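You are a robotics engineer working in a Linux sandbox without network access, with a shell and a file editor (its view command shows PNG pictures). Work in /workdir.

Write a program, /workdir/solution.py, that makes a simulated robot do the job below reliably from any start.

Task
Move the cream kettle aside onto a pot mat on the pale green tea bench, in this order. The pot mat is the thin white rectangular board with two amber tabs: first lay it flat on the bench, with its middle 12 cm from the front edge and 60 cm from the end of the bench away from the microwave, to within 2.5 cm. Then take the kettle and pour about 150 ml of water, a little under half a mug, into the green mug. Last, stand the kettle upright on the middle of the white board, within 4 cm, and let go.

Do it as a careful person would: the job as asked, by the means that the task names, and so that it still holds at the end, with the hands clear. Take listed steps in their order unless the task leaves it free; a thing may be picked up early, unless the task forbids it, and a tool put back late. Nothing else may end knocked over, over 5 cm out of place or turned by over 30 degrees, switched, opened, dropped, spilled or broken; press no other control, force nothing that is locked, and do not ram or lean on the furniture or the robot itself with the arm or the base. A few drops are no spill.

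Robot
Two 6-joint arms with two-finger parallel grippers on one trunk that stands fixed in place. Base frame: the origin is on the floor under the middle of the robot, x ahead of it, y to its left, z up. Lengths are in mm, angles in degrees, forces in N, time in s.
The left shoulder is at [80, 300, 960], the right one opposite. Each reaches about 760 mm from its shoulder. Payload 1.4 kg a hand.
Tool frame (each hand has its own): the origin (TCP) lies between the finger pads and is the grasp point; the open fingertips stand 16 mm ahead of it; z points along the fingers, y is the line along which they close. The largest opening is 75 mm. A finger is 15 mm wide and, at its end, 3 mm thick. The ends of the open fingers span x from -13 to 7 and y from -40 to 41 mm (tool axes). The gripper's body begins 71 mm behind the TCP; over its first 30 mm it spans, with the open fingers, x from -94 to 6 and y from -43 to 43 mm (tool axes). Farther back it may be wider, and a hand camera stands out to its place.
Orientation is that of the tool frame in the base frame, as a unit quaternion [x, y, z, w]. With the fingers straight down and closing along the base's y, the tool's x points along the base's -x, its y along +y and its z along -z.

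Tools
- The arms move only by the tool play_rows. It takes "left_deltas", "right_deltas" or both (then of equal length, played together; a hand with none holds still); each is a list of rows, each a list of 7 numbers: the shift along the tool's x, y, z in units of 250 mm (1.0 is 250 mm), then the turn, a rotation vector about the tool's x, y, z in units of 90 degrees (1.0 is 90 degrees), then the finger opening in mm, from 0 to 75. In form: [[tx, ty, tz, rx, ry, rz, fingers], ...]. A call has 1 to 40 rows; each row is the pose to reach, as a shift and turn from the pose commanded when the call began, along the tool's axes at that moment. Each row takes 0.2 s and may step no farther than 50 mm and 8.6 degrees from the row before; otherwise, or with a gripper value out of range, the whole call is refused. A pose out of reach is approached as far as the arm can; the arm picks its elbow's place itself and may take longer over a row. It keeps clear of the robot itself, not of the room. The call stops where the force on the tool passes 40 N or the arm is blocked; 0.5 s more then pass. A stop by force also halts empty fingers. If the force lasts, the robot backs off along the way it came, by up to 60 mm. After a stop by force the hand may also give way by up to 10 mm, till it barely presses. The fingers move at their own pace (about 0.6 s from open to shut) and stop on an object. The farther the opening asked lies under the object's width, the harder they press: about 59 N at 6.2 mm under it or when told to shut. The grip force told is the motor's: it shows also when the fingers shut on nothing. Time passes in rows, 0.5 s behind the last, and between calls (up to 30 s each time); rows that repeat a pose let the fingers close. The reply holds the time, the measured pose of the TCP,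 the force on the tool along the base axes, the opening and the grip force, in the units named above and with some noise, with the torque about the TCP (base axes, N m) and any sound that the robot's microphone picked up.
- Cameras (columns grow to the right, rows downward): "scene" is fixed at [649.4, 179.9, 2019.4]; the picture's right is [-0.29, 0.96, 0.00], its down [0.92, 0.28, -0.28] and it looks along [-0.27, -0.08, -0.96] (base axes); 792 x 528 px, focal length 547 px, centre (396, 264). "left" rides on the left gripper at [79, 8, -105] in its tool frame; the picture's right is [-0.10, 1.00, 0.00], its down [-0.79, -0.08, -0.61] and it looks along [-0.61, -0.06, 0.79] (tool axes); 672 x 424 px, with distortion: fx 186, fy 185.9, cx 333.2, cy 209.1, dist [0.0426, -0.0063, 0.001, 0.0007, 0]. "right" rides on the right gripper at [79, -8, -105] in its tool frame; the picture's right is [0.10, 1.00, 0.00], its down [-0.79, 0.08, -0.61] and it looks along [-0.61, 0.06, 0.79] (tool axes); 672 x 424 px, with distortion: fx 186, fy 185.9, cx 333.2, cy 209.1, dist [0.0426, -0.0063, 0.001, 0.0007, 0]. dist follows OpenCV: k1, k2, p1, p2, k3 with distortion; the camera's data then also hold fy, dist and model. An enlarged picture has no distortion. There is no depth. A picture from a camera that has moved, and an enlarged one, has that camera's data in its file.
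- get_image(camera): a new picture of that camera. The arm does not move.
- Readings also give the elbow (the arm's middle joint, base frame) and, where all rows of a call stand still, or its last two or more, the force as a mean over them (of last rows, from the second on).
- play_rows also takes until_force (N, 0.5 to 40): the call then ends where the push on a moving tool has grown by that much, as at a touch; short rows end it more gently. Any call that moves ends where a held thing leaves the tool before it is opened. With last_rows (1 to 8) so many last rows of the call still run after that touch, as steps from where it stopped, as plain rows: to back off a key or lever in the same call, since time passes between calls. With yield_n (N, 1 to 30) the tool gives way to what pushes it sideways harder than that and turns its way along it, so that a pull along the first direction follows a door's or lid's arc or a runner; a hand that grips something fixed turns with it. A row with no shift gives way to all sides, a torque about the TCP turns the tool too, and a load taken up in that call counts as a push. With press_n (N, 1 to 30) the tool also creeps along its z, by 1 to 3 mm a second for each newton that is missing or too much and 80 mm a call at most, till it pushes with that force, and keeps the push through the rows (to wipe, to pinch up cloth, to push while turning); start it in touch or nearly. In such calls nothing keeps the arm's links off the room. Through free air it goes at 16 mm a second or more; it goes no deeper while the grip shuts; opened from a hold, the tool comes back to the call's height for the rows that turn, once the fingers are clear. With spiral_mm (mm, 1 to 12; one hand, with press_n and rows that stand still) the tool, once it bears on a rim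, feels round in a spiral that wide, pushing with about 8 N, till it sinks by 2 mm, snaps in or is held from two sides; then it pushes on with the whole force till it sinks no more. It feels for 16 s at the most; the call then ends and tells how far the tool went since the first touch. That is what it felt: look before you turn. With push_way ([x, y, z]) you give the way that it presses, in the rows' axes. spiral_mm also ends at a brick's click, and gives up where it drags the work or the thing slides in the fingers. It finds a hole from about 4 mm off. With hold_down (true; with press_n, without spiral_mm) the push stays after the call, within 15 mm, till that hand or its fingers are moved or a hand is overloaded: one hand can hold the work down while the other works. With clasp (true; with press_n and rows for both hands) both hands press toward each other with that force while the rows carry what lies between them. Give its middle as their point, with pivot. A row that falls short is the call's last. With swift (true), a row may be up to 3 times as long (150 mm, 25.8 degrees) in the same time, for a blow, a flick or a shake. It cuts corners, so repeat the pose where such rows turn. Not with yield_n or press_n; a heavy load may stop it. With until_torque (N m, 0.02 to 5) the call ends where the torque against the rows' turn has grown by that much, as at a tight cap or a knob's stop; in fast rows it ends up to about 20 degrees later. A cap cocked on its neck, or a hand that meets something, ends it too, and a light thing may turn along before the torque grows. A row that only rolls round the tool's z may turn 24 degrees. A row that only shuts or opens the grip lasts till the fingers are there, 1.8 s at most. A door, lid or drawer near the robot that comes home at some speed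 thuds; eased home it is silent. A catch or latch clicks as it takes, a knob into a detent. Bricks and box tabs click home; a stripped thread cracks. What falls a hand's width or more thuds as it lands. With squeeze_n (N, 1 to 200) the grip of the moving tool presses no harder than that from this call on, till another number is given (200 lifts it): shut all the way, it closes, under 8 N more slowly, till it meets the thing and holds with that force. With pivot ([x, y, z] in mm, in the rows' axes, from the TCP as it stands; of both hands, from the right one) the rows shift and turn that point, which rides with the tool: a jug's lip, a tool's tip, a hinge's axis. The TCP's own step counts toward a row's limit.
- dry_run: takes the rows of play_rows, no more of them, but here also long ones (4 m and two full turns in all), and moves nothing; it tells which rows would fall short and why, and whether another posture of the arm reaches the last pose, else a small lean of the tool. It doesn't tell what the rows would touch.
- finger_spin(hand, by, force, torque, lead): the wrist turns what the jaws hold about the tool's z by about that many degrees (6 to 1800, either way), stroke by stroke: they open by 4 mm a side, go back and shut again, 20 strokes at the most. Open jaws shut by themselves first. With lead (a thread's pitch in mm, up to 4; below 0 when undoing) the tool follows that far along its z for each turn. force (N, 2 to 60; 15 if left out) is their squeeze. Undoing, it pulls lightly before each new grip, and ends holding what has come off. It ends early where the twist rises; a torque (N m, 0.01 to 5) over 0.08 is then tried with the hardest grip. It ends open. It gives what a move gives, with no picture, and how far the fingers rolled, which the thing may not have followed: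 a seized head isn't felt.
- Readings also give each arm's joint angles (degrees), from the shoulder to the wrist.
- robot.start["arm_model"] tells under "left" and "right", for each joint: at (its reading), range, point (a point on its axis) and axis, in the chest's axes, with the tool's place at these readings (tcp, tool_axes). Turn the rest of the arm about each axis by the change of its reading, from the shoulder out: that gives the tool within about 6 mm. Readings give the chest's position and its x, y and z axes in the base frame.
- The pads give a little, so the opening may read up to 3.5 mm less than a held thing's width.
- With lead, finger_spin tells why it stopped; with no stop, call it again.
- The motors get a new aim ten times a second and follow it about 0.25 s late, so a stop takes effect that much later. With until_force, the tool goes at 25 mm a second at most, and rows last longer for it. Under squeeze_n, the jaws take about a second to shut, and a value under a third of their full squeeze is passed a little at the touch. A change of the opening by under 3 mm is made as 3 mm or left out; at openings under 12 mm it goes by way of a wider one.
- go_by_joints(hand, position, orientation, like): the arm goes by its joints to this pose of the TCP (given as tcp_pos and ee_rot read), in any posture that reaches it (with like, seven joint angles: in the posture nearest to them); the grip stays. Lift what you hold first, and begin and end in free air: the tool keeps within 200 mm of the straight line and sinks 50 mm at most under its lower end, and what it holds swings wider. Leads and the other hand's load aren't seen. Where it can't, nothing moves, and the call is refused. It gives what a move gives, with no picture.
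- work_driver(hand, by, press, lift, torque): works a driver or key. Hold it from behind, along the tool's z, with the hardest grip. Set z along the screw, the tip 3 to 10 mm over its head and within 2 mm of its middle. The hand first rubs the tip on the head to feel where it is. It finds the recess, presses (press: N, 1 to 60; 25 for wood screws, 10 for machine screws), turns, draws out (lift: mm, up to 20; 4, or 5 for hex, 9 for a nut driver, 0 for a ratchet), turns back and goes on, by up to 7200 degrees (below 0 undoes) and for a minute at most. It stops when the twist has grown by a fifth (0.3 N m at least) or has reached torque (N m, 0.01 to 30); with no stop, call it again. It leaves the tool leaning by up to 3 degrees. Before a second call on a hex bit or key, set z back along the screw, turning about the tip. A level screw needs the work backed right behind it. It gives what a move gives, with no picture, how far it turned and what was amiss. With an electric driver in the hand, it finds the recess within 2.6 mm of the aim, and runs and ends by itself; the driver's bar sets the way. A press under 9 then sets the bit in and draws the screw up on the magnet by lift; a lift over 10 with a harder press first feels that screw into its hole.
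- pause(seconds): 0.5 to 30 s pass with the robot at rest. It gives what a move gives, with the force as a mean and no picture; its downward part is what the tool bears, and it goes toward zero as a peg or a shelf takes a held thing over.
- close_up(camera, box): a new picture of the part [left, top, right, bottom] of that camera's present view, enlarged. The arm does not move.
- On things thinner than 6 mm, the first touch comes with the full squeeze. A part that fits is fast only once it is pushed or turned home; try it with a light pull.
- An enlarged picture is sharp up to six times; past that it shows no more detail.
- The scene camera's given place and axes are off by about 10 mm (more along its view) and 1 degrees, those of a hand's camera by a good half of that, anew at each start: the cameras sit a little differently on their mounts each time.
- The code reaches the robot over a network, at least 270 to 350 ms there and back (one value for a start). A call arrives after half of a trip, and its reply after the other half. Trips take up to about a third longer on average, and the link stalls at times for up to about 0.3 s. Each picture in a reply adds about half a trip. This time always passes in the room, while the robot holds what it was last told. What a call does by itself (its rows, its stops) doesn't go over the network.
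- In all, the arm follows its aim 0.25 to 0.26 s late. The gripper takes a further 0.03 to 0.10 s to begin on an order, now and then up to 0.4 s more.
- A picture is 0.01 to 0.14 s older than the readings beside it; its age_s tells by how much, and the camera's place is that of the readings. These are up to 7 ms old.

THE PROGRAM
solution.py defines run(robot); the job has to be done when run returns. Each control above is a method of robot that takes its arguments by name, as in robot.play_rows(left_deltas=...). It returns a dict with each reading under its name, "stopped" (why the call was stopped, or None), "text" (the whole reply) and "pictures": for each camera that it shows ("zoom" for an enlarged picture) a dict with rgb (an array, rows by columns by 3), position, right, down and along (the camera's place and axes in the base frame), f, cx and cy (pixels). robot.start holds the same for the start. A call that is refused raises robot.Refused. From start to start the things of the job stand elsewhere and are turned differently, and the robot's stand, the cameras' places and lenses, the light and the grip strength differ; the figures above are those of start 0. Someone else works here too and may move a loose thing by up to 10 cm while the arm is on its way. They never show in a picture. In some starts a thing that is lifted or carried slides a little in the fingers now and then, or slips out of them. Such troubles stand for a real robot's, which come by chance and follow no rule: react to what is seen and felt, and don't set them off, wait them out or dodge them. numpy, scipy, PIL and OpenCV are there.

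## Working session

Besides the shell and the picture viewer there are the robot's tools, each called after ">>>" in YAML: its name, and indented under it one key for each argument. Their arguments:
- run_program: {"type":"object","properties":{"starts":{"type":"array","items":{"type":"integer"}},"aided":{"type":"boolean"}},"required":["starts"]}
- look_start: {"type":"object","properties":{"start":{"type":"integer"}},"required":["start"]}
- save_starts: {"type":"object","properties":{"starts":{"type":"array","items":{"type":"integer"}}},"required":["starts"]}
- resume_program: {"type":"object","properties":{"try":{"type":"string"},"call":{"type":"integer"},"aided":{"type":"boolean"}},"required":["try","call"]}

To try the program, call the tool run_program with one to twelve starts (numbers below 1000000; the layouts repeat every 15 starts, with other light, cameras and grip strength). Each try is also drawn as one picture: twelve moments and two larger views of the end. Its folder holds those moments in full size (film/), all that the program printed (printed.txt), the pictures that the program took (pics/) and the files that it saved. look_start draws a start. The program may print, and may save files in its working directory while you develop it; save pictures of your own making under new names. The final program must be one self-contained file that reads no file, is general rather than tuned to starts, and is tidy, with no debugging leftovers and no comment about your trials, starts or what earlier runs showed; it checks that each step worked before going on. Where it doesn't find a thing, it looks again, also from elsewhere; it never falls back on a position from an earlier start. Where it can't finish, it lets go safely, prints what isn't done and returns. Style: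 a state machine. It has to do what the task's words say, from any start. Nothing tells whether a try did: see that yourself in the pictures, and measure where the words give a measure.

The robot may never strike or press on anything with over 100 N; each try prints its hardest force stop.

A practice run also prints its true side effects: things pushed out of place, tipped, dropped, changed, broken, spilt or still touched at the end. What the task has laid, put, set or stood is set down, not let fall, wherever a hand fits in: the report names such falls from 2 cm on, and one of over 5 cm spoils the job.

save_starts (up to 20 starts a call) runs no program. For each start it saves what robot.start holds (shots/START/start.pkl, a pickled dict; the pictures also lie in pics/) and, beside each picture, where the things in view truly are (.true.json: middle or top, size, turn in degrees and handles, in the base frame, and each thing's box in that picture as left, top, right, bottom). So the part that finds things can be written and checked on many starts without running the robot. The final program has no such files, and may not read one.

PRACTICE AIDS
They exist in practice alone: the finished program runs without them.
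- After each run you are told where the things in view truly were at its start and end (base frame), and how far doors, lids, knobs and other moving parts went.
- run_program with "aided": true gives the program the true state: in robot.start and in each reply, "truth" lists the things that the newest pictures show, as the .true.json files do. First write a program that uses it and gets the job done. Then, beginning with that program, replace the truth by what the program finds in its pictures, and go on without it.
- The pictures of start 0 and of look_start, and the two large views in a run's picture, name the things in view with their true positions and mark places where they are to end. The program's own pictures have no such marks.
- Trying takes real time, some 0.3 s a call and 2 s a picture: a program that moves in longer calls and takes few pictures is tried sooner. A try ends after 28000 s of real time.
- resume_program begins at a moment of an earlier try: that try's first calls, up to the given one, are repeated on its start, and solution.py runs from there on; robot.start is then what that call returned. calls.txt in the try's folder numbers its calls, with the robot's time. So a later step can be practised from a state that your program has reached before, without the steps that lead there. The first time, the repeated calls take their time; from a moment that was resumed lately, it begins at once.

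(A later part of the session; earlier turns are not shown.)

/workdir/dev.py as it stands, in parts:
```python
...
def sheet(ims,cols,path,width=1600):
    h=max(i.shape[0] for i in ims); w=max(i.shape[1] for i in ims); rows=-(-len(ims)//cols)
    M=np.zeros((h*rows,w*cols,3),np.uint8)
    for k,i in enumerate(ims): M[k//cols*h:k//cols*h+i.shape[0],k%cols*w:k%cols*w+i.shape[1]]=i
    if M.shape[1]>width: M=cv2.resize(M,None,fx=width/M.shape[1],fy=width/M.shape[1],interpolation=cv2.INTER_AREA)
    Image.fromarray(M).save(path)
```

>>> run_program:
  starts: [11,4,7,3,26,41]
  aided: true

```text
start 11: the program ran to its end; ended at 209 s after 86 calls; force stops 0; side effects: none; picture: runs/038_start11/film.png
truly, at the start (base frame, mm): place mat blank middle [419.0, -180.0, 902.0], turned -90.0 degrees; tea bench top [608.0, 100.0, 900.0], turned -90.0 degrees; kettle middle [688.0, 87.0, 1014.0], turned -90.0 degrees; mug middle [445.0, 179.0, 947.0], turned 7.0 degrees; microwave timer dial middle [438.0, 417.0, 997.0], turned to 0.0 degrees (shut 0.0, open 300.0); teaspoon middle [370.0, -460.0, 907.0], turned -90.0 degrees; microwave power dial middle [438.0, 417.0, 1094.0], turned to 180.0 degrees (shut 0.0, open 180.0); kitchen scale tare button middle [442.0, -495.0, 919.0], slid to -0.0 (shut 0.0, open 2.0); kitchen scale middle [528.0, -440.0, 909.0], turned -90.0 degrees; tea bench first drawer middle [511.0, 430.0, 797.0], slid to 0.0 (shut 0.0, open 320.0); microwave door middle [466.0, 646.0, 1041.0], turned to 0.0 degrees (shut 0.0, open 100.0); kettle switch middle [591.0, 63.0, 938.0], turned to 0.0 degrees (shut 0.0, open 14.0); tea bench second drawer middle [511.0, -230.0, 797.0], slid to 0.0 (shut 0.0, open 320.0); toaster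 browning dial middle [540.0, -170.0, 938.0], turned to 100.0 degrees (shut 0.0, open 250.0); kitchen door lever middle [-31.0, 563.0, 1021.0], turned to -0.0 degrees (shut 0.0, open 40.0); kettle lid middle [689.0, 115.0, 1115.0], turned to -0.0 degrees (shut 0.0, open 82.0)
truly, at the end (base frame, mm): place mat blank middle [449.0, -53.0, 902.0], turned -91.0 degrees; tea bench top [608.0, 100.0, 900.0], turned -90.0 degrees; kettle middle [435.0, -77.0, 1002.0], turned -102.0 degrees; mug middle [445.0, 179.0, 947.0], turned 7.0 degrees; kettle switch middle [336.0, -81.0, 926.0], turned to 0.0 degrees (shut 0.0, open 14.0); kettle lid middle [441.0, -49.0, 1103.0], turned to -0.0 degrees (shut 0.0, open 82.0); teaspoon middle [370.0, -460.0, 907.0], turned -90.0 degrees; kitchen scale tare button middle [442.0, -495.0, 919.0], slid to -0.0 (shut 0.0, open 2.0); toaster browning dial middle [540.0, -170.0, 938.0], turned to 100.0 degrees (shut 0.0, open 250.0); toaster cancel button middle [543.0, -110.0, 938.0], slid to -0.0 (shut 0.0, open 2.0); kitchen scale middle [528.0, -440.0, 909.0], turned -90.0 degrees; toaster lever middle [649.0, -140.0, 1026.0], slid to -0.0 (shut 0.0, open 76.0); tea bench second drawer middle [511.0, -230.0, 797.0], slid to 0.0 (shut 0.0, open 320.0); toaster middle [680.0, -140.0, 995.0], turned -90.0 degrees
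truly, parts that move: microwave timer dial turns from 0 (shut) to 300 (open) degrees: 0 at the start, 0 to 0 on the way, 0 at the end; microwave power dial turns from 0 (shut) to 180 (open) degrees: 180 at the start, 180 to 180 on the way, 180 at the end; kitchen scale tare button slides from 0 (shut) to 2 (open) mm: -0 at the start, -0 to -0 on the way, -0 at the end; tea bench first drawer slides from 0 (shut) to 320 (open) mm: 0 at the start, 0 to 0 on the way, 0 at the end; microwave door turns from 0 (shut) to 100 (open) degrees: 0 at the start, 0 to 0 on the way, 0 at the end; kettle switch turns from 0 (shut) to 14 (open) degrees: 0 at the start, 0 to 0 on the way, 0 at the end; tea bench second drawer slides from 0 (shut) to 320 (open) mm: 0 at the start, 0 to 0 on the way, 0 at the end; toaster browning dial turns from 0 (shut) to 250 (open) degrees: 100 at the start, 100 to 100 on the way, 100 at the end
d 34 gap 20.5 peak 83.0
76 176.7 [aim] mug err [-2.2 -5.3] lip true [-60.5 -24.3  74.4] est [-58.6 -24.   75.7] tilt 49.5 rot err [0.8 0.1 0.7] Mug@s75:0.58/51 Mug@r76:0.57/82 Kettle@s75:0.70/121 Kettle@r76:0.64/93
77 176.7 [gauge] level 49.0 Mug@r77:0.70/76 W 49.0:0.124 seen 4.0
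79 186.7 [bring_back] K [ 198.7  130.9 1001.7] tilt 49.5 est-true [ 0.  -7.  -0.4] [ 0.9 -0.4  0.4] seat [  20.7 -120.1  120.1] [ 0.3 -6.5  1.1] grip 51.6 trk [-5.1 -0.2  7.7] lead 34 gap 20.5 Mat@s79:0.81/122 Mat@s79:0.81/122
81 195.5 [hover] K [404.2 -41.  966.1] tilt 2.5 est-true [-3.1  2.2  9.9] [ 1.  -0.5  0.6] seat [  21.5 -121.9  121. ] [ 1.2 -9.2  1.8] grip 52.2 trk [-5.2  4.6  5.7] lead 56 gap 20.5 Kettle@s81:0.69/102 Mat@s81:0.75/81 Mat@s81:0.75/81
85 208.6 [set_down] 
86 208.6 [check] mat true [-1. -3.] yaw -91.0 kettle-mat [-7.9  7.5  2.1] tilt 0.1 Kettle@s86:0.62/117 Mat@s86:0.58/77 Mat@s86:0.58/77
All done.


                                                                                                                                                                                                                                                                                                                                                                                                                                                                                                                                                                                                                                                                                                                                                                                                                                                                                                                                                                                                                                                                                                                                                                                                                                                                                                                                                                                                                                                                                                                                                            
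END 208.6 level 49.0 peak 82.5 todo [] {'survey': 2, 'aim': 10, 'gauge': 9, 'pour': 8}

start 4: the program ran to its end; ended at 241 s after 98 calls; force stops 0; side effects: none; picture: runs/038_start4/film.png
truly, at the start (base frame, mm): place mat blank middle [389.0, -240.0, 902.0], turned -90.0 degrees; tea bench top [608.0, 100.0, 900.0], turned -90.0 degrees; kettle middle [688.0, 87.0, 1014.0], turned -90.0 degrees; mug middle [418.0, 216.0, 947.0], turned 9.0 degrees; microwave timer dial middle [438.0, 417.0, 997.0], turned to 0.0 degrees (shut 0.0, open 300.0); microwave power dial middle [438.0, 417.0, 1094.0], turned to 180.0 degrees (shut 0.0, open 180.0); teaspoon middle [370.0, -546.0, 907.0], turned -90.0 degrees; kitchen scale middle [528.0, -526.0, 909.0], turned -90.0 degrees; tea bench first drawer middle [511.0, 430.0, 797.0], slid to 0.0 (shut 0.0, open 320.0); toaster browning dial middle [540.0, -256.0, 938.0], turned to 100.0 degrees (shut 0.0, open 250.0); kettle switch middle [591.0, 63.0, 938.0], turned to 0.0 degrees (shut 0.0, open 14.0); microwave door middle [466.0, 646.0, 1041.0], turned to 0.0 degrees (shut 0.0, open 100.0); toaster cancel button middle [543.0, -196.0, 938.0], slid to -0.0 (shut 0.0, open 2.0); tea bench second drawer middle [511.0, -230.0, 797.0], slid to 0.0 (shut 0.0, open 320.0); kitchen door lever middle [-31.0, 563.0, 1021.0], turned to -0.0 degrees (shut 0.0, open 40.0); kettle lid middle [689.0, 115.0, 1115.0], turned to -0.0 degrees (shut 0.0, open 82.0)
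truly, at the end (base frame, mm): place mat blank middle [449.0, -47.0, 902.0], turned -91.0 degrees; tea bench top [608.0, 100.0, 900.0], turned -90.0 degrees; kettle middle [435.0, -76.0, 1002.0], turned -104.0 degrees; mug middle [418.0, 216.0, 947.0], turned 9.0 degrees; kettle switch middle [335.0, -76.0, 926.0], turned to 0.0 degrees (shut 0.0, open 14.0); kettle lid middle [442.0, -49.0, 1103.0], turned to -0.0 degrees (shut 0.0, open 82.0); teaspoon middle [370.0, -546.0, 907.0], turned -90.0 degrees; kitchen scale tare button middle [442.0, -581.0, 919.0], slid to -0.0 (shut 0.0, open 2.0); toaster cancel button middle [543.0, -196.0, 938.0], slid to -0.0 (shut 0.0, open 2.0); toaster browning dial middle [540.0, -256.0, 938.0], turned to 100.0 degrees (shut 0.0, open 250.0); kitchen scale middle [528.0, -526.0, 909.0], turned -90.0 degrees; tea bench second drawer middle [511.0, -230.0, 797.0], slid to 0.0 (shut 0.0, open 320.0); toaster lever middle [649.0, -226.0, 1026.0], slid to -0.0 (shut 0.0, open 76.0); toaster middle [680.0, -226.0, 995.0], turned -90.0 degrees
truly, parts that move: microwave timer dial turns from 0 (shut) to 300 (open) degrees: 0 at the start, 0 to 0 on the way, 0 at the end; microwave power dial turns from 0 (shut) to 180 (open) degrees: 180 at the start, 180 to 180 on the way, 180 at the end; tea bench first drawer slides from 0 (shut) to 320 (open) mm: 0 at the start, 0 to 0 on the way, 0 at the end; toaster browning dial turns from 0 (shut) to 250 (open) degrees: 100 at the start, 100 to 100 on the way, 100 at the end; kettle switch turns from 0 (shut) to 14 (open) degrees: 0 at the start, 0 to 0 on the way, 0 at the end; microwave door turns from 0 (shut) to 100 (open) degrees: 0 at the start, 0 to 0 on the way, 0 at the end;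 toaster cancel button slides from 0 (shut) to 2 (open) mm: -0 at the start, -0 to -0 on the way, -0 at the end; tea bench second drawer slides from 0 (shut) to 320 (open) mm: 0 at the start, 0 to 0 on the way, 0 at the end
84.7
87 206.2 [aim] mug err [-5.6 -3. ] lip true [-59.3 -26.5  81.9] est [-60.6 -23.8  80.7] tilt 48.5 rot err [0.1 0.5 0.1] Mug@s86:0.57/43 Mug@r87:0.65/82 Kettle@s86:0.70/129 Kettle@r87:0.70/114
88 206.2 [gauge] level 48.5 Mug@r88:0.72/82 W 48.5:0.142 seen 4.0
91 218.8 [bring_back] K [ 183.1  136.5 1007.7] tilt 48.2 est-true [-5.6 -0.4 -2.7] [ 0.3  0.4 -0.3] seat [  14.2 -128.   125.5] [-1.5 -9.7  0.5] grip 58.6 trk [-4.4  0.3 11.4] lead 46 gap 21.0 Mat@s91:0.83/122 Mat@s91:0.83/122
93 227.5 [hover] K [409.  -31.  967.5] tilt 6.6 est-true [-4.4  6.1  9.3] [ 0.5 -0.9 -0.2] seat [  12.  -119.8  134.7] [ -3.5 -15.3   4.6] grip 58.4 trk [-2.5  1.9  0.1] lead 57 gap 21.0 Kettle@s93:0.53/94 Mat@s93:0.70/61 Mat@s93:0.70/61
97 240.7 [set_down] 
98 240.7 [check] mat true [-1.  3.] yaw -91.0 kettle-mat [-7.   1.3  2. ] tilt 0.0 Kettle@s98:0.64/118 Mat@s98:0.59/66 Mat@s98:0.59/66
All done.


                                                                                                                                                                                                                                                                                                                                                                                                                                                                                                                                                                                                                                                                                                                                                                                                                                                                                                                                                                                                                                                                                                                                                                                                                                                                                                                                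                                                                                                                                                                                                                            
END 240.7 level 48.5 peak 84.2 todo [] {'survey': 3, 'slide_mat': 2, 'aim': 10, 'gauge': 9, 'pour': 8}

start 7: the program ran to its end; ended at 242 s after 98 calls; force stops 0; side effects: none; picture: runs/038_start7/film.png
truly, at the start (base frame, mm): place mat blank middle [386.0, -129.0, 902.0], turned -90.0 degrees; tea bench top [608.0, 200.0, 900.0], turned -90.0 degrees; kettle middle [688.0, 187.0, 1014.0], turned -90.0 degrees; mug middle [410.0, 287.0, 947.0], turned -102.0 degrees; teaspoon middle [370.0, -390.0, 907.0], turned -90.0 degrees; kitchen scale tare button middle [442.0, -425.0, 919.0], slid to -0.0 (shut 0.0, open 2.0); microwave timer dial middle [438.0, 517.0, 997.0], turned to 0.0 degrees (shut 0.0, open 300.0); microwave power dial middle [438.0, 517.0, 1094.0], turned to 180.0 degrees (shut 0.0, open 180.0); kitchen scale middle [528.0, -370.0, 909.0], turned -90.0 degrees; kettle switch middle [591.0, 163.0, 938.0], turned to 0.0 degrees (shut 0.0, open 14.0); tea bench first drawer middle [511.0, 530.0, 797.0], slid to 0.0 (shut 0.0, open 320.0); kettle lid middle [689.0, 215.0, 1115.0], turned to -0.0 degrees (shut 0.0, open 82.0); kettle base middle [688.0, 218.0, 911.0], turned -90.0 degrees; toaster cancel button middle [543.0, -40.0, 938.0], slid to -0.0 (shut 0.0, open 2.0)
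truly, at the end (base frame, mm): place mat blank middle [442.0, 61.0, 902.0], turned -90.0 degrees; tea bench top [608.0, 200.0, 900.0], turned -90.0 degrees; kettle middle [431.0, 42.0, 1002.0], turned -103.0 degrees; mug middle [410.0, 287.0, 947.0], turned -102.0 degrees; kettle switch middle [332.0, 40.0, 926.0], turned to 0.0 degrees (shut 0.0, open 14.0); kettle lid middle [438.0, 69.0, 1103.0], turned to -0.0 degrees (shut 0.0, open 82.0); teaspoon middle [370.0, -390.0, 907.0], turned -90.0 degrees; toaster browning dial middle [540.0, -100.0, 938.0], turned to 100.0 degrees (shut 0.0, open 250.0); kitchen scale middle [528.0, -370.0, 909.0], turned -90.0 degrees; toaster lever middle [649.0, -70.0, 1026.0], slid to -0.0 (shut 0.0, open 76.0); tea bench second drawer middle [511.0, -130.0, 797.0], slid to 0.0 (shut 0.0, open 320.0); toaster middle [680.0, -70.0, 995.0], turned -90.0 degrees
truly, parts that move: kitchen scale tare button slides from 0 (shut) to 2 (open) mm: -0 at the start, -0 to -0 on the way, -0 at the end; microwave timer dial turns from 0 (shut) to 300 (open) degrees: 0 at the start, 0 to 0 on the way, 0 at the end; microwave power dial turns from 0 (shut) to 180 (open) degrees: 180 at the start, 180 to 180 on the way, 180 at the end; kettle switch turns from 0 (shut) to 14 (open) degrees: 0 at the start, 0 to 0 on the way, 0 at the end; tea bench first drawer slides from 0 (shut) to 320 (open) mm: 0 at the start, 0 to 0 on the way, 0 at the end; kettle lid turns from 0 (shut) to 82 (open) degrees: -0 at the start, -0 to -0 on the way, -0 at the end; toaster cancel button slides from 0 (shut) to 2 (open) mm: -0 at the start, -0 to -0 on the way, -0 at the end; toaster browning dial turns from 0 (shut) to 250 (open) degrees: 100 at the start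, 100 to 100 on the way, 100 at the end
1
87 207.1 [aim] mug err [ 9.6 -9.8] lip true [-62.4 -25.9  74.7] est [-63.9 -21.3  74.6] tilt 49.1 rot err [ 0.3  0.2 -0.3] Mug@s86:0.71/84 Mug@r87:0.62/82 Kettle@s86:0.67/116 Kettle@r87:0.68/82
88 207.1 [gauge] level 48.5 Mug@r88:0.70/82 W 48.5:0.128 seen 4.0
91 219.6 [bring_back] K [ 210.8  194.1 1000.6] tilt 49.1 est-true [11.3 -4.5 -0.1] [ 0.2 -0.2 -0.4] seat [  26.5 -116.6  125.8] [  1.  -12.4   2.7] grip 51.8 trk [-1.8 -0.5  7.7] lead 31 gap 20.7 Mat@s91:0.84/122 Mat@s91:0.84/122
93 228.3 [hover] K [412.7  66.7 957.4] tilt 3.7 est-true [10.4 -5.9 15. ] [-0.2  0.6 -0.6] seat [  20.5 -121.7  123.1] [  1.9 -14.2   5.1] grip 51.9 trk [-1.   3.2 -7.9] lead 49 gap 20.7 Kettle@s93:0.74/88 Mat@s93:0.74/62 Mat@s93:0.74/62
97 241.6 [set_down] 
98 241.6 [check] mat true [-8. 11.] yaw -90.0 kettle-mat [-4.3 10.7  1.8] tilt 0.1 Kettle@s98:0.69/148 Mat@s98:0.62/57 Mat@s98:0.62/57
All done.


                                                                                                                                                                                                                                                                                                                                                                                                                                                                                                                                                                                                                                                                                                                                                                                                                                                                                                                                                                                                                                                                                                                                                                                                                                                                                                                                                                                                                                                                                                                      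                                      
END 241.6 level 48.5 peak 83.9 todo [] {'survey': 2, 'line_up': 2, 'aim': 11, 'gauge': 9, 'pour': 8}

start 3: the program ran to its end; ended at 96 s after 42 calls; force stops 0; side effects: none; picture: runs/038_start3/film.png
truly, at the start (base frame, mm): place mat blank middle [436.0, -195.0, 902.0], turned -90.0 degrees; tea bench top [608.0, 100.0, 900.0], turned -90.0 degrees; kettle middle [688.0, 87.0, 1014.0], turned -90.0 degrees; mug middle [488.0, 242.0, 947.0], turned -6.0 degrees; microwave timer dial middle [438.0, 417.0, 997.0], turned to 0.0 degrees (shut 0.0, open 300.0); microwave power dial middle [438.0, 417.0, 1094.0], turned to 180.0 degrees (shut 0.0, open 180.0); teaspoon middle [370.0, -461.0, 907.0], turned -90.0 degrees; kitchen scale tare button middle [442.0, -496.0, 919.0], slid to -0.0 (shut 0.0, open 2.0); kitchen scale middle [528.0, -441.0, 909.0], turned -90.0 degrees; tea bench first drawer middle [511.0, 430.0, 797.0], slid to 0.0 (shut 0.0, open 320.0); microwave door middle [466.0, 646.0, 1041.0], turned to 0.0 degrees (shut 0.0, open 100.0); kettle switch middle [591.0, 63.0, 938.0], turned to 0.0 degrees (shut 0.0, open 14.0); tea bench second drawer middle [511.0, -230.0, 797.0], slid to 0.0 (shut 0.0, open 320.0); toaster browning dial middle [540.0, -171.0, 938.0], turned to 100.0 degrees (shut 0.0, open 250.0); kettle lid middle [689.0, 115.0, 1115.0], turned to -0.0 degrees (shut 0.0, open 82.0); kettle base middle [688.0, 118.0, 911.0], turned -90.0 degrees
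truly, at the end (base frame, mm): place mat blank middle [446.0, -58.0, 902.0], turned -91.0 degrees; tea bench top [608.0, 100.0, 900.0], turned -90.0 degrees; kettle middle [704.0, 86.0, 1014.0], turned -71.0 degrees; mug middle [488.0, 242.0, 947.0], turned -6.0 degrees; kettle switch middle [621.0, 32.0, 938.0], turned to 0.0 degrees (shut 0.0, open 14.0); kettle lid middle [695.0, 113.0, 1115.0], turned to -0.0 degrees (shut 0.0, open 82.0); toaster lever middle [686.0, -147.0, 1026.0], slid to -0.0 (shut 0.0, open 76.0); toaster middle [716.0, -151.0, 995.0], turned -99.0 degrees; kettle base middle [688.0, 118.0, 911.0], turned -90.0 degrees; teaspoon middle [370.0, -461.0, 907.0], turned -90.0 degrees; toaster browning dial middle [573.0, -160.0, 938.0], turned to 100.0 degrees (shut 0.0, open 250.0); kitchen scale tare button middle [442.0, -496.0, 919.0], slid to -0.0 (shut 0.0, open 2.0); kitchen scale middle [528.0, -441.0, 909.0], turned -90.0 degrees; mug middle [768.0, -301.0, 947.0], turned 30.0 degrees; tea bench second drawer middle [511.0, -230.0, 797.0], slid to 0.0 (shut 0.0, open 320.0)
truly, parts that move: microwave timer dial turns from 0 (shut) to 300 (open) degrees: 0 at the start, 0 to 0 on the way, 0 at the end; microwave power dial turns from 0 (shut) to 180 (open) degrees: 180 at the start, 180 to 180 on the way, 180 at the end; kitchen scale tare button slides from 0 (shut) to 2 (open) mm: -0 at the start, -0 to -0 on the way, -0 at the end; tea bench first drawer slides from 0 (shut) to 320 (open) mm: 0 at the start, 0 to 0 on the way, 0 at the end; microwave door turns from 0 (shut) to 100 (open) degrees: 0 at the start, 0 to 0 on the way, 0 at the end; kettle switch turns from 0 (shut) to 14 (open) degrees: 0 at the start, 0 to 0 on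 the way, 0 at the end; tea bench second drawer slides from 0 (shut) to 320 (open) mm: 0 at the start, 0 to 0 on the way, 0 at the end; toaster browning dial turns from 0 (shut) to 250 (open) degrees: 100 at the start, 100 to 100 on the way, 100 at the end
7] [-0.   0.  -0.3] tcp-in-K [-171.9  -97.1  178.8] gap 52.0 Kettle@s16:0.76/220
26 69.0 [approach] K [694.2 116.9 916.1] est-true [ 1.4 11.4 -4.1] [  3.3   2.5 -17. ] tcp-in-K [  -6.6 -117.2  132.4] gap 52.0 Kettle@l18:0.77/138 Kettle@l20:0.78/144 Kettle@l22:0.75/117
30 77.9 [grip] K [693.6 116.1 916.2] est-true [ 1.9 12.1 -4.2] [  3.3   2.3 -18.1] tcp-in-K [-136.5  -64.8  178.4] gap 51.5
32 83.7 [find_kettle] K [693.6 116.1 916.2] est-true [ 6.7 -9.4  9. ] [-0.  -0.1 -0.3] tcp-in-K [-155.7  -98.8  194. ] gap 51.5 Kettle@s31:0.81/199
42 95.2 [approach] K [693.6 116.1 916.2] est-true [8.1 6.3 0.6] [3.7 2.2 1.5] tcp-in-K [ -20.4 -115.4  114.1] gap 51.5 Kettle@l33:0.76/127 Kettle@l38:0.77/132 Kettle@l42:0.79/117
Step 'approach' failed: the left arm does not reach [ 766.   10. 1019.].
42 95.2 [give_up] 
Not done: pour the water; stand the kettle on the mat.


                                                                                                                                                                                                                                                                                                                                                                                                                                                                                                                                                                                                                                                                                                                                                                                                                                                                                                                                                                                                                                                                                                                                                                                                                                                                                                                          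                                                                                                                                                                                                                                  
END 95.2 level 0.0 peak 0.0 todo ['pour the water', 'stand the kettle on the mat'] {'survey': 2, 'find_kettle': 2, 'approach': 2}

start 26: the program ran to its end; ended at 214 s after 86 calls; force stops 0; side effects: none; picture: runs/038_start26/film.png
truly, at the start (base frame, mm): place mat blank middle [419.0, -180.0, 902.0], turned -90.0 degrees; tea bench top [608.0, 100.0, 900.0], turned -90.0 degrees; kettle middle [688.0, 87.0, 1014.0], turned -90.0 degrees; mug middle [445.0, 179.0, 947.0], turned 7.0 degrees; teaspoon middle [370.0, -460.0, 907.0], turned -90.0 degrees; microwave power dial middle [438.0, 417.0, 1094.0], turned to 180.0 degrees (shut 0.0, open 180.0); kitchen scale tare button middle [442.0, -495.0, 919.0], slid to -0.0 (shut 0.0, open 2.0); kitchen scale middle [528.0, -440.0, 909.0], turned -90.0 degrees; tea bench first drawer middle [511.0, 430.0, 797.0], slid to 0.0 (shut 0.0, open 320.0); microwave door middle [466.0, 646.0, 1041.0], turned to 0.0 degrees (shut 0.0, open 100.0); kettle switch middle [591.0, 63.0, 938.0], turned to 0.0 degrees (shut 0.0, open 14.0); tea bench second drawer middle [511.0, -230.0, 797.0], slid to 0.0 (shut 0.0, open 320.0); toaster browning dial middle [540.0, -170.0, 938.0], turned to 100.0 degrees (shut 0.0, open 250.0); kettle lid middle [689.0, 115.0, 1115.0], turned to -0.0 degrees (shut 0.0, open 82.0); kettle base middle [688.0, 118.0, 911.0], turned -90.0 degrees
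truly, at the end (base frame, mm): place mat blank middle [455.0, -54.0, 902.0], turned -91.0 degrees; tea bench top [608.0, 100.0, 900.0], turned -90.0 degrees; kettle middle [445.0, -78.0, 1002.0], turned -102.0 degrees; mug middle [445.0, 179.0, 947.0], turned 7.0 degrees; kettle switch middle [346.0, -82.0, 926.0], turned to 0.0 degrees (shut 0.0, open 14.0); kettle lid middle [452.0, -51.0, 1103.0], turned to -0.0 degrees (shut 0.0, open 82.0); teaspoon middle [370.0, -460.0, 907.0], turned -90.0 degrees; kitchen scale tare button middle [442.0, -495.0, 919.0], slid to -0.0 (shut 0.0, open 2.0); toaster browning dial middle [540.0, -170.0, 938.0], turned to 100.0 degrees (shut 0.0, open 250.0); toaster cancel button middle [543.0, -110.0, 938.0], slid to -0.0 (shut 0.0, open 2.0); kitchen scale middle [528.0, -440.0, 909.0], turned -90.0 degrees; toaster lever middle [649.0, -140.0, 1026.0], slid to -0.0 (shut 0.0, open 76.0); tea bench second drawer middle [511.0, -230.0, 797.0], slid to 0.0 (shut 0.0, open 320.0); toaster middle [680.0, -140.0, 995.0], turned -90.0 degrees
truly, parts that move: microwave power dial turns from 0 (shut) to 180 (open) degrees: 180 at the start, 180 to 180 on the way, 180 at the end; kitchen scale tare button slides from 0 (shut) to 2 (open) mm: -0 at the start, -0 to -0 on the way, -0 at the end; tea bench first drawer slides from 0 (shut) to 320 (open) mm: 0 at the start, 0 to 0 on the way, 0 at the end; microwave door turns from 0 (shut) to 100 (open) degrees: 0 at the start, 0 to 0 on the way, 0 at the end; kettle switch turns from 0 (shut) to 14 (open) degrees: 0 at the start, 0 to 0 on the way, 0 at the end; tea bench second drawer slides from 0 (shut) to 320 (open) mm: 0 at the start, 0 to 0 on the way, 0 at the end; toaster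 browning dial turns from 0 (shut) to 250 (open) degrees: 100 at the start, 100 to 100 on the way, 100 at the end; kettle lid turns from 0 (shut) to 82 (open) degrees: -0 at the start, -0 to -0 on the way, -0 at the end
 41 gap 20.8 peak 83.8
76 181.1 [aim] mug err [-5.1 -3.4] lip true [-63.  -20.8  70.5] est [-61.8 -19.9  72.4] tilt 49.2 rot err [ 0.   0.7 -0.3] Mug@s75:0.51/43 Mug@r76:0.65/81 Kettle@s75:0.78/136 Kettle@r76:0.71/108
77 181.1 [gauge] level 48.0 Mug@r77:0.76/82 W 48.0:0.133 seen 4.0
79 191.4 [bring_back] K [205.2 126.7 997.6] tilt 49.2 est-true [-5.  -1.4  1.7] [ 0.3  0.1 -0.8] seat [  19.4 -119.8  120.8] [ 0.3 -6.4  0.6] grip 52.0 trk [-0.6  0.4  5.9] lead 41 gap 20.8 Mat@s79:0.82/122 Mat@s79:0.82/122
81 200.1 [hover] K [418.3 -57.7 957.6] tilt 1.6 est-true [-6.9 -3.  11.7] [-0.  -0.4 -0.4] seat [  20.5 -120.7  121.5] [ 1.7 -8.5  2.2] grip 51.7 trk [-4.   2.  -2.2] lead 60 gap 20.8 Kettle@s81:0.76/173 Mat@s81:0.50/40 Mat@s81:0.50/40
85 213.4 [set_down] 
86 213.4 [check] mat true [ 5. -4.] yaw -91.0 kettle-mat [-2.8  6.2  2. ] tilt 0.0 Kettle@s86:0.70/177 Mat@s86:0.56/59 Mat@s86:0.56/59
All done.


                                                                                                                                                                                                                                                                                                                                                                                                                                                                                                                                                                                                                                                                                                                                                                                                                                                                                                                                                                                                                                                                                                                                                                                                                                                                                                                    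                                                                                                                                                                                                                                        
END 213.4 level 48.0 peak 83.8 todo [] {'survey': 2, 'aim': 10, 'gauge': 9, 'pour': 8}

start 41: the program ran to its end; ended at 243 s after 97 calls; force stops 0; side effects: none; picture: runs/038_start41/film.png
truly, at the start (base frame, mm): place mat blank middle [419.0, -180.0, 902.0], turned -90.0 degrees; tea bench top [608.0, 100.0, 900.0], turned -90.0 degrees; kettle middle [688.0, 87.0, 1014.0], turned -90.0 degrees; mug middle [445.0, 179.0, 947.0], turned 7.0 degrees; microwave timer dial middle [438.0, 417.0, 997.0], turned to 0.0 degrees (shut 0.0, open 300.0); teaspoon middle [370.0, -460.0, 907.0], turned -90.0 degrees; microwave power dial middle [438.0, 417.0, 1094.0], turned to 180.0 degrees (shut 0.0, open 180.0); kitchen scale tare button middle [442.0, -495.0, 919.0], slid to -0.0 (shut 0.0, open 2.0); kitchen scale middle [528.0, -440.0, 909.0], turned -90.0 degrees; tea bench first drawer middle [511.0, 430.0, 797.0], slid to 0.0 (shut 0.0, open 320.0); kettle switch middle [591.0, 63.0, 938.0], turned to 0.0 degrees (shut 0.0, open 14.0); microwave door middle [466.0, 646.0, 1041.0], turned to 0.0 degrees (shut 0.0, open 100.0); tea bench second drawer middle [511.0, -230.0, 797.0], slid to 0.0 (shut 0.0, open 320.0); toaster browning dial middle [540.0, -170.0, 938.0], turned to 100.0 degrees (shut 0.0, open 250.0); kettle lid middle [689.0, 115.0, 1115.0], turned to -0.0 degrees (shut 0.0, open 82.0); kettle base middle [688.0, 118.0, 911.0], turned -90.0 degrees
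truly, at the end (base frame, mm): place mat blank middle [446.0, -57.0, 902.0], turned -91.0 degrees; tea bench top [608.0, 100.0, 900.0], turned -90.0 degrees; kettle middle [427.0, -77.0, 1002.0], turned -110.0 degrees; mug middle [445.0, 179.0, 947.0], turned 7.0 degrees; kettle switch middle [328.0, -68.0, 926.0], turned to 0.0 degrees (shut 0.0, open 14.0); kettle lid middle [437.0, -51.0, 1103.0], turned to -0.0 degrees (shut 0.0, open 82.0); teaspoon middle [370.0, -460.0, 907.0], turned -90.0 degrees; kitchen scale tare button middle [442.0, -495.0, 919.0], slid to -0.0 (shut 0.0, open 2.0); toaster browning dial middle [540.0, -170.0, 938.0], turned to 100.0 degrees (shut 0.0, open 250.0); toaster cancel button middle [543.0, -110.0, 938.0], slid to -0.0 (shut 0.0, open 2.0); kitchen scale middle [528.0, -440.0, 909.0], turned -90.0 degrees; tea bench second drawer middle [511.0, -230.0, 797.0], slid to 0.0 (shut 0.0, open 320.0); toaster lever middle [649.0, -140.0, 1026.0], slid to -0.0 (shut 0.0, open 76.0); toaster middle [680.0, -140.0, 995.0], turned -90.0 degrees
truly, parts that move: microwave timer dial turns from 0 (shut) to 300 (open) degrees: 0 at the start, 0 to 0 on the way, 0 at the end; microwave power dial turns from 0 (shut) to 180 (open) degrees: 180 at the start, 180 to 180 on the way, 180 at the end; kitchen scale tare button slides from 0 (shut) to 2 (open) mm: -0 at the start, -0 to -0 on the way, -0 at the end; tea bench first drawer slides from 0 (shut) to 320 (open) mm: 0 at the start, 0 to 0 on the way, 0 at the end; kettle switch turns from 0 (shut) to 14 (open) degrees: 0 at the start, 0 to 0 on the way, 0 at the end; microwave door turns from 0 (shut) to 100 (open) degrees: 0 at the start, 0 to 0 on the way, 0 at the end; tea bench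 second drawer slides from 0 (shut) to 320 (open) mm: 0 at the start, 0 to 0 on the way, 0 at the end; toaster browning dial turns from 0 (shut) to 250 (open) degrees: 100 at the start, 100 to 100 on the way, 100 at the end

87 209.1 [aim] mug err [-4.2 -4.6] lip true [-59.5 -21.6  81.1] est [-60.  -20.4  81.1] tilt 47.5 rot err [-0.5  0.5  0.3] Mug@s86:0.57/56 Mug@r87:0.58/82 Kettle@s86:0.68/122 Kettle@r87:0.69/124
88 209.1 [gauge] level 50.0 Mug@r88:0.71/82 W 50.0:0.129 seen 4.0
90 220.0 [bring_back] K [ 203.3  133.5 1002.6] tilt 48.2 est-true [-2.8 -1.7  1.5] [ 0.6  0.1 -0.2] seat [  10.9 -116.9  131.7] [ 2.  -9.9 14.6] grip 52.4 trk [-2.9 -0.  10.5] lead 43 gap 22.0 Mat@s90:0.81/122 Mat@s90:0.81/122
92 228.8 [hover] K [421.6 -36.7 954.7] tilt 2.9 est-true [-4.6 -1.8 10.5] [-0.1  0.3 -0.3] seat [  11.9 -117.1  131. ] [  3.2 -11.7  14.9] grip 52.2 trk [-1.9  4.2 -3.1] lead 50 gap 22.0 Kettle@s92:0.62/104 Mat@s92:0.71/58 Mat@s92:0.71/58
96 241.9 [set_down] 
97 241.9 [check] mat true [-4. -7.] yaw -91.0 kettle-mat [-8.6  8.6  2. ] tilt 0.2 Kettle@s97:0.64/118 Mat@s97:0.63/64 Mat@s97:0.63/64
All done.


                                                                                                                                                                                                                                                                                                                                                                                                                                                                                                                                                                                                                                                                                                                                                                                                                                                                                                                                                                                                                                                                                                                                                                                                                                                                                                                                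                                                                                                                                                                                                                            
END 241.9 level 50.0 peak 84.5 todo [] {'survey': 3, 'slide_mat': 2, 'aim': 11, 'gauge': 9, 'pour': 8}
```

```bash
cd /workdir && grep -v '^\s*$' runs/038_start3/printed.txt | cut -c1-300; for s in 11 4 7 26 41; do echo == $s; grep -E '\[(slide_mat|approach|grip|lift|find_load)\]|>>|failed' runs/038_start$s/printed.txt | cut -c1-260; done; grep -B1 -A3 line_up runs/038_start7/printed.txt | cut -c1-260; sed -n 15,45p runs/038_start3/calls.txt | tr '\n' ';'
```

```text
3 7.2 [survey] mat true [ -14. -145.] yaw -90.0 est [  -9.9 -142.4] Mat@s2:0.81/97 Mat@r3:0.77/95 Bench@r3:0.62/114
10 30.8 [slide_mat] mat true [-4. -8.] yaw -91.0 Mat@s6:0.69/100 Mat@s6:0.69/100
14 47.2 [survey] mat true [-4. -8.] yaw -91.0 est [ 0.4 -4.7] Mat@s12:0.83/122 Mat@r13:0.78/112 Bench@r13:0.63/115
15 47.2 [find_mug] mug err [ 6.9 -9.3] Mug@s15:0.53/83
17 57.0 [find_kettle] K [688. 118. 916.] est-true [ 6.9 -9.5  9.7] [-0.   0.  -0.3] tcp-in-K [-171.9  -97.1  178.8] gap 52.0 Kettle@s16:0.76/220
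26 69.0 [approach] K [694.2 116.9 916.1] est-true [ 1.4 11.4 -4.1] [  3.3   2.5 -17. ] tcp-in-K [  -6.6 -117.2  132.4] gap 52.0 Kettle@l18:0.77/138 Kettle@l20:0.78/144 Kettle@l22:0.75/117
30 77.9 [grip] K [693.6 116.1 916.2] est-true [ 1.9 12.1 -4.2] [  3.3   2.3 -18.1] tcp-in-K [-136.5  -64.8  178.4] gap 51.5
32 83.7 [find_kettle] K [693.6 116.1 916.2] est-true [ 6.7 -9.4  9. ] [-0.  -0.1 -0.3] tcp-in-K [-155.7  -98.8  194. ] gap 51.5 Kettle@s31:0.81/199
42 95.2 [approach] K [693.6 116.1 916.2] est-true [8.1 6.3 0.6] [3.7 2.2 1.5] tcp-in-K [ -20.4 -115.4  114.1] gap 51.5 Kettle@l33:0.76/127 Kettle@l38:0.77/132 Kettle@l42:0.79/117
Step 'approach' failed: the left arm does not reach [ 766.   10. 1019.].
42 95.2 [give_up] 
Not done: pour the water; stand the kettle on the mat.
END 95.2 level 0.0 peak 0.0 todo ['pour the water', 'stand the kettle on the mat'] {'survey': 2, 'find_kettle': 2, 'approach': 2}
== 11
10 30.8 [slide_mat] mat true [-1. -3.] yaw -91.0 Mat@s6:0.75/88 Mat@s6:0.75/88
25 66.4 [approach] K [690.7 115.8 915.9] est-true [3.5 7.1 1. ] [ 1.1 -0.6 -2.5] tcp-in-K [  14.3 -116.5  110.4] gap 52.0 Kettle@l18:0.77/151 Kettle@l20:0.80/129 Kettle@l22:0.74/99
27 68.7 [grip] K [690.9 118.8 915.9] est-true [4.  2.4 2.2] [ 0.8  0.1 -0.9] tcp-in-K [  14.  -124.2  111.8] gap 21.3 seat [  14.  -124.2  111.8] [ 0.9 -0.2 -2.7] grip 52.0 trk [-2.4 -5.2  0.6] lead 1 gap 21.3 Kettle@l27:0.63/50
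28 78.1 [lift] lip true [-69.  -46.  140.3] est [-58.5 -35.1 141.3] tilt 52.2 rot err [ 0.3 -0.7 -1.1] seat [  15.  -120.7  117. ] [ 1.2 -1.  -3. ] grip 52.0 trk [-6.4  0.3  3.6] lead 36 gap 21.3
== 4
11 33.6 [slide_mat] mat true [-18.  -9.] yaw -91.0 Mat@s6:0.79/88 Mat@s6:0.79/88
22 59.3 [slide_mat] mat true [-1.  3.] yaw -91.0 Mat@s17:0.79/88 Mat@s17:0.79/88
36 94.7 [approach] K [691.6 115.7 915.9] est-true [-1.4 -2.9  2.2] [-2.5 -2.  -2.6] tcp-in-K [   9.  -118.4  120.9] gap 52.1 Kettle@l30:0.75/144 Kettle@l32:0.77/123 Kettle@l34:0.73/94
38 96.8 [grip] K [691.7 117.8 915.9] est-true [ 0.4 -4.3  1.4] [-2.7 -0.9 -0.6] tcp-in-K [   9.3 -123.6  120.8] gap 21.2 seat [   9.3 -123.6  120.8] [-2.9 -2.3 -2.7] grip 59.2 trk [ 0.7 -3.   0.5] lead 11 gap 21.2 Kettle@l38:0.62/46
39 106.1 [lift] lip true [-52.9 -48.6 125.3] est [-60.6 -31.  142. ] tilt 53.1 rot err [ 1.9 -5.1  1.1] seat [  11.5 -129.   125.5] [-0.9 -7.5 -1.2] grip 59.3 trk [-3.4  0.3  1.8] lead 39 gap 21.2
== 7
10 29.6 [slide_mat] mat true [-8. 11.] yaw -90.0 Mat@s6:0.80/89 Mat@s6:0.80/89
23 63.2 [approach] K [692.5 217.1 916.3] est-true [-1.6  5.5  2.2] [ 2.1 -0.6 -1.1] tcp-in-K [  12.9 -119.   112.3] gap 51.9 Kettle@l18:0.73/139 Kettle@l20:0.78/130 Kettle@l22:0.73/109
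25 65.3 [grip] K [692.4 218.7 915.9] est-true [1.  4.8 5.3] [ 3.  -0.1  1.6] tcp-in-K [  12.  -124.7  113.8] gap 21.6 seat [  12.  -124.7  113.8] [ 2.4 -0.3 -2.3] grip 51.7 trk [-1.2 -3.8  3.3] lead 11 gap 21.6 Kettle@l25:0.65/58
26 74.8 [lift] lip true [-43.2 -37.7 151.3] est [-57.9 -33.8 147.6] tilt 49.5 rot err [-1.  -5.7  2.4] seat [  20.9 -117.1  122.9] [ 1.6 -6.1 -1.4] grip 52.2 trk [-7.8 -2.1  5.3] lead 32 gap 21.3
39 103.7 [find_load] K [ 218.3  181.2 1076.7] tilt 50.5 est-true [12.8  1.2  5.7] [-0.3 -0.1 -0.9] trk [6.5 2.5 2.4] lead 34 gap 21.3 Kettle@s39:0.68/156
== 26
11 32.8 [slide_mat] mat true [ 5. -4.] yaw -91.0 Mat@s6:0.64/89 Mat@s6:0.64/89
25 68.6 [approach] K [690.7 115.8 915.9] est-true [2.8 8.3 1.5] [ 1.7  0.1 -2.9] tcp-in-K [  14.6 -117.2  112.5] gap 52.0 Kettle@l19:0.79/145 Kettle@l21:0.80/128 Kettle@l23:0.74/105
27 70.8 [grip] K [690.7 117.8 915.9] est-true [5.  7.3 3.2] [ 1.8  0.7 -1.1] tcp-in-K [  14.9 -121.1  112.6] gap 21.4 seat [  14.9 -121.1  112.6] [ 1.5 -0.2 -3.6] grip 52.0 trk [-0.5 -3.   2.3] lead 10 gap 21.4 Kettle@l27:0.65/51
28 80.2 [lift] lip true [-62.5 -46.5 146.8] est [-59.4 -32.5 145.4] tilt 51.4 rot err [-0.3 -0.6 -1.2] seat [  13.8 -120.1  118.4] [ 1.3 -0.8 -3.7] grip 51.8 trk [-4.1  0.8  7. ] lead 38 gap 21.5
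== 41
10 31.5 [slide_mat] mat true [-5. -8.] yaw -91.0 Mat@s6:0.78/90 Mat@s6:0.78/90
21 57.5 [slide_mat] mat true [-4. -7.] yaw -91.0 Mat@s16:0.78/90 Mat@s16:0.78/90
34 92.3 [approach] K [688. 118. 916.] est-true [-6.9  3.  -1.5] [1.  0.4 1. ] tcp-in-K [  14.6 -119.   109.8] gap 51.8 Kettle@l29:0.74/139 Kettle@l31:0.79/131 Kettle@l33:0.76/111
36 94.5 [grip] K [688. 119. 916.] est-true [-7.8  3.6  0.3] [ 1.5 -0.   1.5] tcp-in-K [  14.6 -121.2  110.7] gap 21.2 seat [  14.6 -121.2  110.7] [1.1 0.2 0.3] grip 51.7 trk [ 0.1 -1.3  2. ] lead 8 gap 21.2 Kettle@l36:0.63/55
37 104.0 [lift] lip true [  8.4 -63.3 132.2] est [-61.7 -35.4 136.3] tilt 52.4 rot err [ 0.4 -5.7 14.8] seat [   8.2 -117.1  130. ] [ 1.5 -5.3 13.6] grip 52.3 trk [-5.3  0.4  0.4] lead 39 gap 22.0
26 74.8 [lift] lip true [-43.2 -37.7 151.3] est [-57.9 -33.8 147.6] tilt 49.5 rot err [-1.  -5.7  2.4] seat [  20.9 -117.1  122.9] [ 1.6 -6.1 -1.4] grip 52.2 trk [-7.8 -2.1  5.3] lead 32 gap 21.3
34 91.3 [line_up] lip true [-43.2 -25.1 144.9] est [-57.4 -22.2 142.5] tilt 50.5 rot err [-0.7 -5.5  2.3] trk [6.5 2.5 2.4] lead 34 gap 21.3 bearing -42 view [  44.9   36.1   31.    22.6   43.6 -103.2]
36 91.3 [aim] mug err [ 13.2 -10.3] lip true [-43.2 -25.1 144.9] est [-61.3 -20.1 142.5] tilt 50.5 rot err [-0.7 -5.5  2.3] Mug@s35:0.62/76 Mug@r36:0.62/82 Kettle@s35:0.30/111! Kettle@r36:0.46/48!
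39 103.7 [find_load] K [ 218.3  181.2 1076.7] tilt 50.5 est-true [12.8  1.2  5.7] [-0.3 -0.1 -0.9] trk [6.5 2.5 2.4] lead 34 gap 21.3 Kettle@s39:0.68/156
44 118.8 [line_up] lip true [-54.9 -35.2 142. ] est [-59.7 -26.4 148.3] tilt 50.5 rot err [ 0.1  0.4 -0.9] trk [0.4 0.5 5.6] lead 33 gap 21.3 bearing -46 view [  41.8   35.6   34.1   23.4   29.  -108.1]
47 122.8 [aim] mug err [ 9.4 -7.6] lip true [-63.7 -26.9  66. ] est [-63.8 -23.1  67. ] tilt 50.5 rot err [ 0.1 -0.2 -0.6] Mug@s45:0.71/84 Mug@r46:0.63/82 Kettle@s45:0.66/125 Kettle@r46:0.67/55
49 122.8 [aim] mug err [10.  -8.9] lip true [-63.7 -26.9  66. ] est [-64.4 -22.8  66. ] tilt 50.5 rot err [-0.   0.5 -0.2] Mug@s48:0.71/84 Mug@r49:0.61/82 Kettle@s48:0.66/118 Kettle@r49:0.69/85
51 122.8 [gauge] level 0.0 Mug@r50:0.70/82 W 25.0:0.011 seen 4.0 Mug@s51:0.74/84 W 35.5:0.012 seen 4.0
--
                                                                                                                                                                                                                                                                    
END 241.6 level 48.5 peak 83.9 todo [] {'survey': 2, 'line_up': 2, 'aim': 11, 'gauge': 9, 'pour': 8}
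15 47.6 s get_image;16 48.3 s get_image;17 57.0 s play_rows;18 57.4 s get_image;19 60.3 s play_rows;20 60.6 s get_image;21 63.3 s play_rows;22 63.6 s get_image;23 65.7 s play_rows;24 66.7 s play_rows;25 67.8 s play_rows;26 69.0 s play_rows;27 71.3 s play_rows;28 72.8 s play_rows;29 74.6 s play_rows;30 77.9 s play_rows;31 78.2 s get_image;32 83.7 s play_rows;33 84.0 s get_image;34 87.0 s play_rows;35 88.0 s play_rows;36 89.2 s play_rows;37 90.3 s play_rows;38 90.7 s get_image;39 93.0 s play_rows;40 94.0 s play_rows;41 95.2 s play_rows;42 95.5 s get_image;
```

View /workdir/runs/038_start3/film.png

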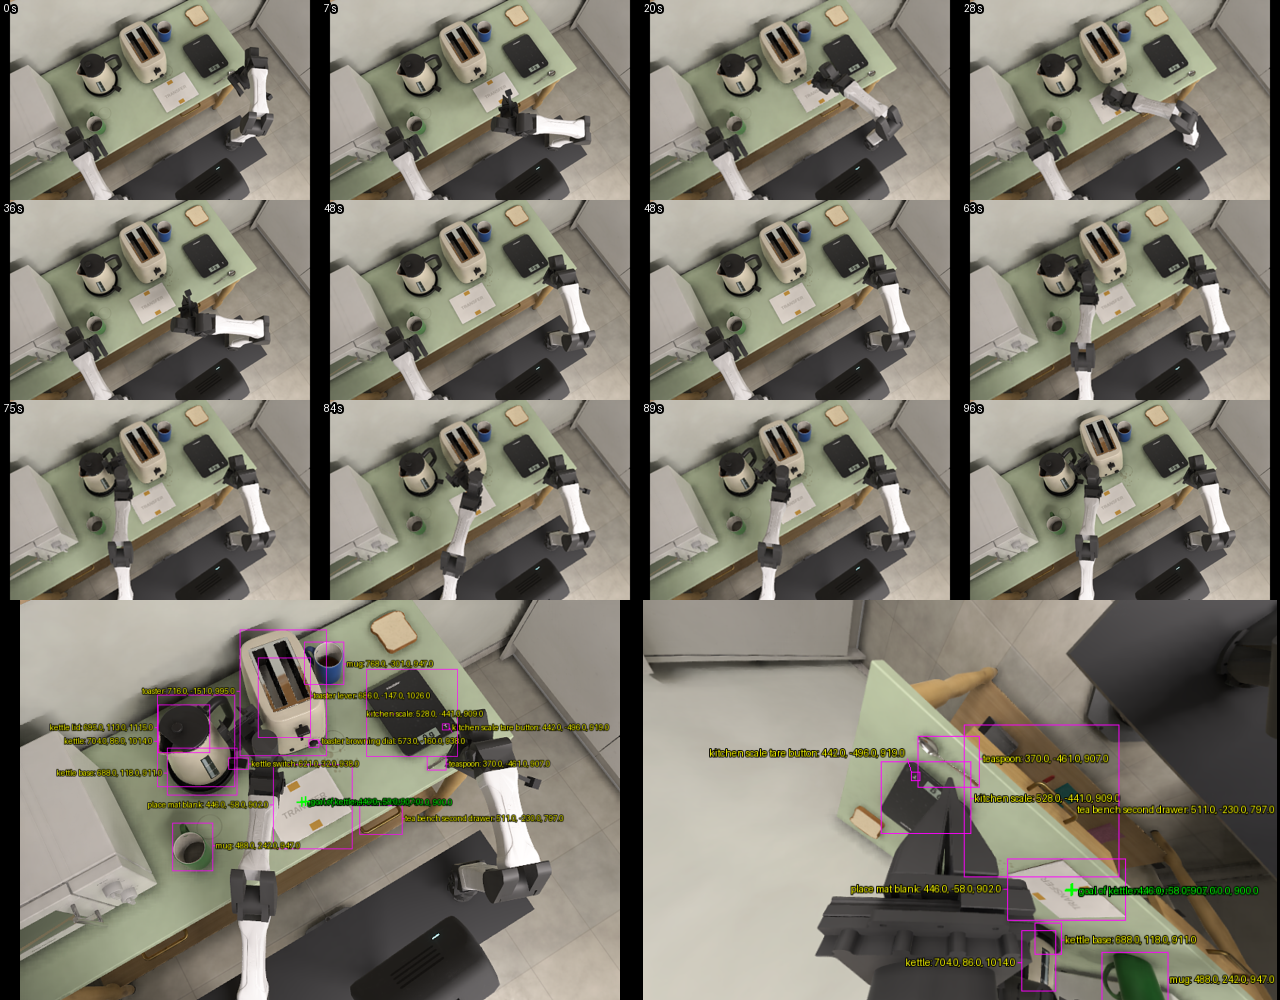

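```bash
cd /workdir && ls runs/038_start3/pics | grep png | tr '\n' ' '; ls runs/038_start7/pics | grep left.png | tr '\n' ' '; ls runs/029_start7/pics | grep left.png | tr '\n' ' '; rm -f tmp/a.png; python3 - <<'E'
from dev import *
L=lambda r:sorted(glob.glob(f'/workdir/runs/{r}/pics/*left.png'))
fs=[L('038_start3')[2],L('038_start7')[2],L('038_start7')[3],L('029_start7')[3]]
ims=[cv2.resize(np.array(Image.open(f).convert('RGB'))[40:400,120:560],None,fx=1.7,fy=1.7,interpolation=cv2.INTER_CUBIC) for f in fs]
ims=[np.clip(255*(i/255.)**.65,0,255).astype(np.uint8) for i in ims]
sheet(ims,2,'tmp/a.png')
E
```

```text
000_left.png 000_right.png 000_scene.png 003_scene.png 004_right.png 008_scene.png 016_scene.png 017_right.png 020_scene.png 021_scene.png 024_left.png 026_left.png 029_left.png 040_scene.png 043_left.png 049_left.png 054_left.png 000_left.png 024_left.png 026_left.png 029_left.png 032_left.png 000_left.png 024_left.png 026_left.png 029_left.png 032_left.png 
```

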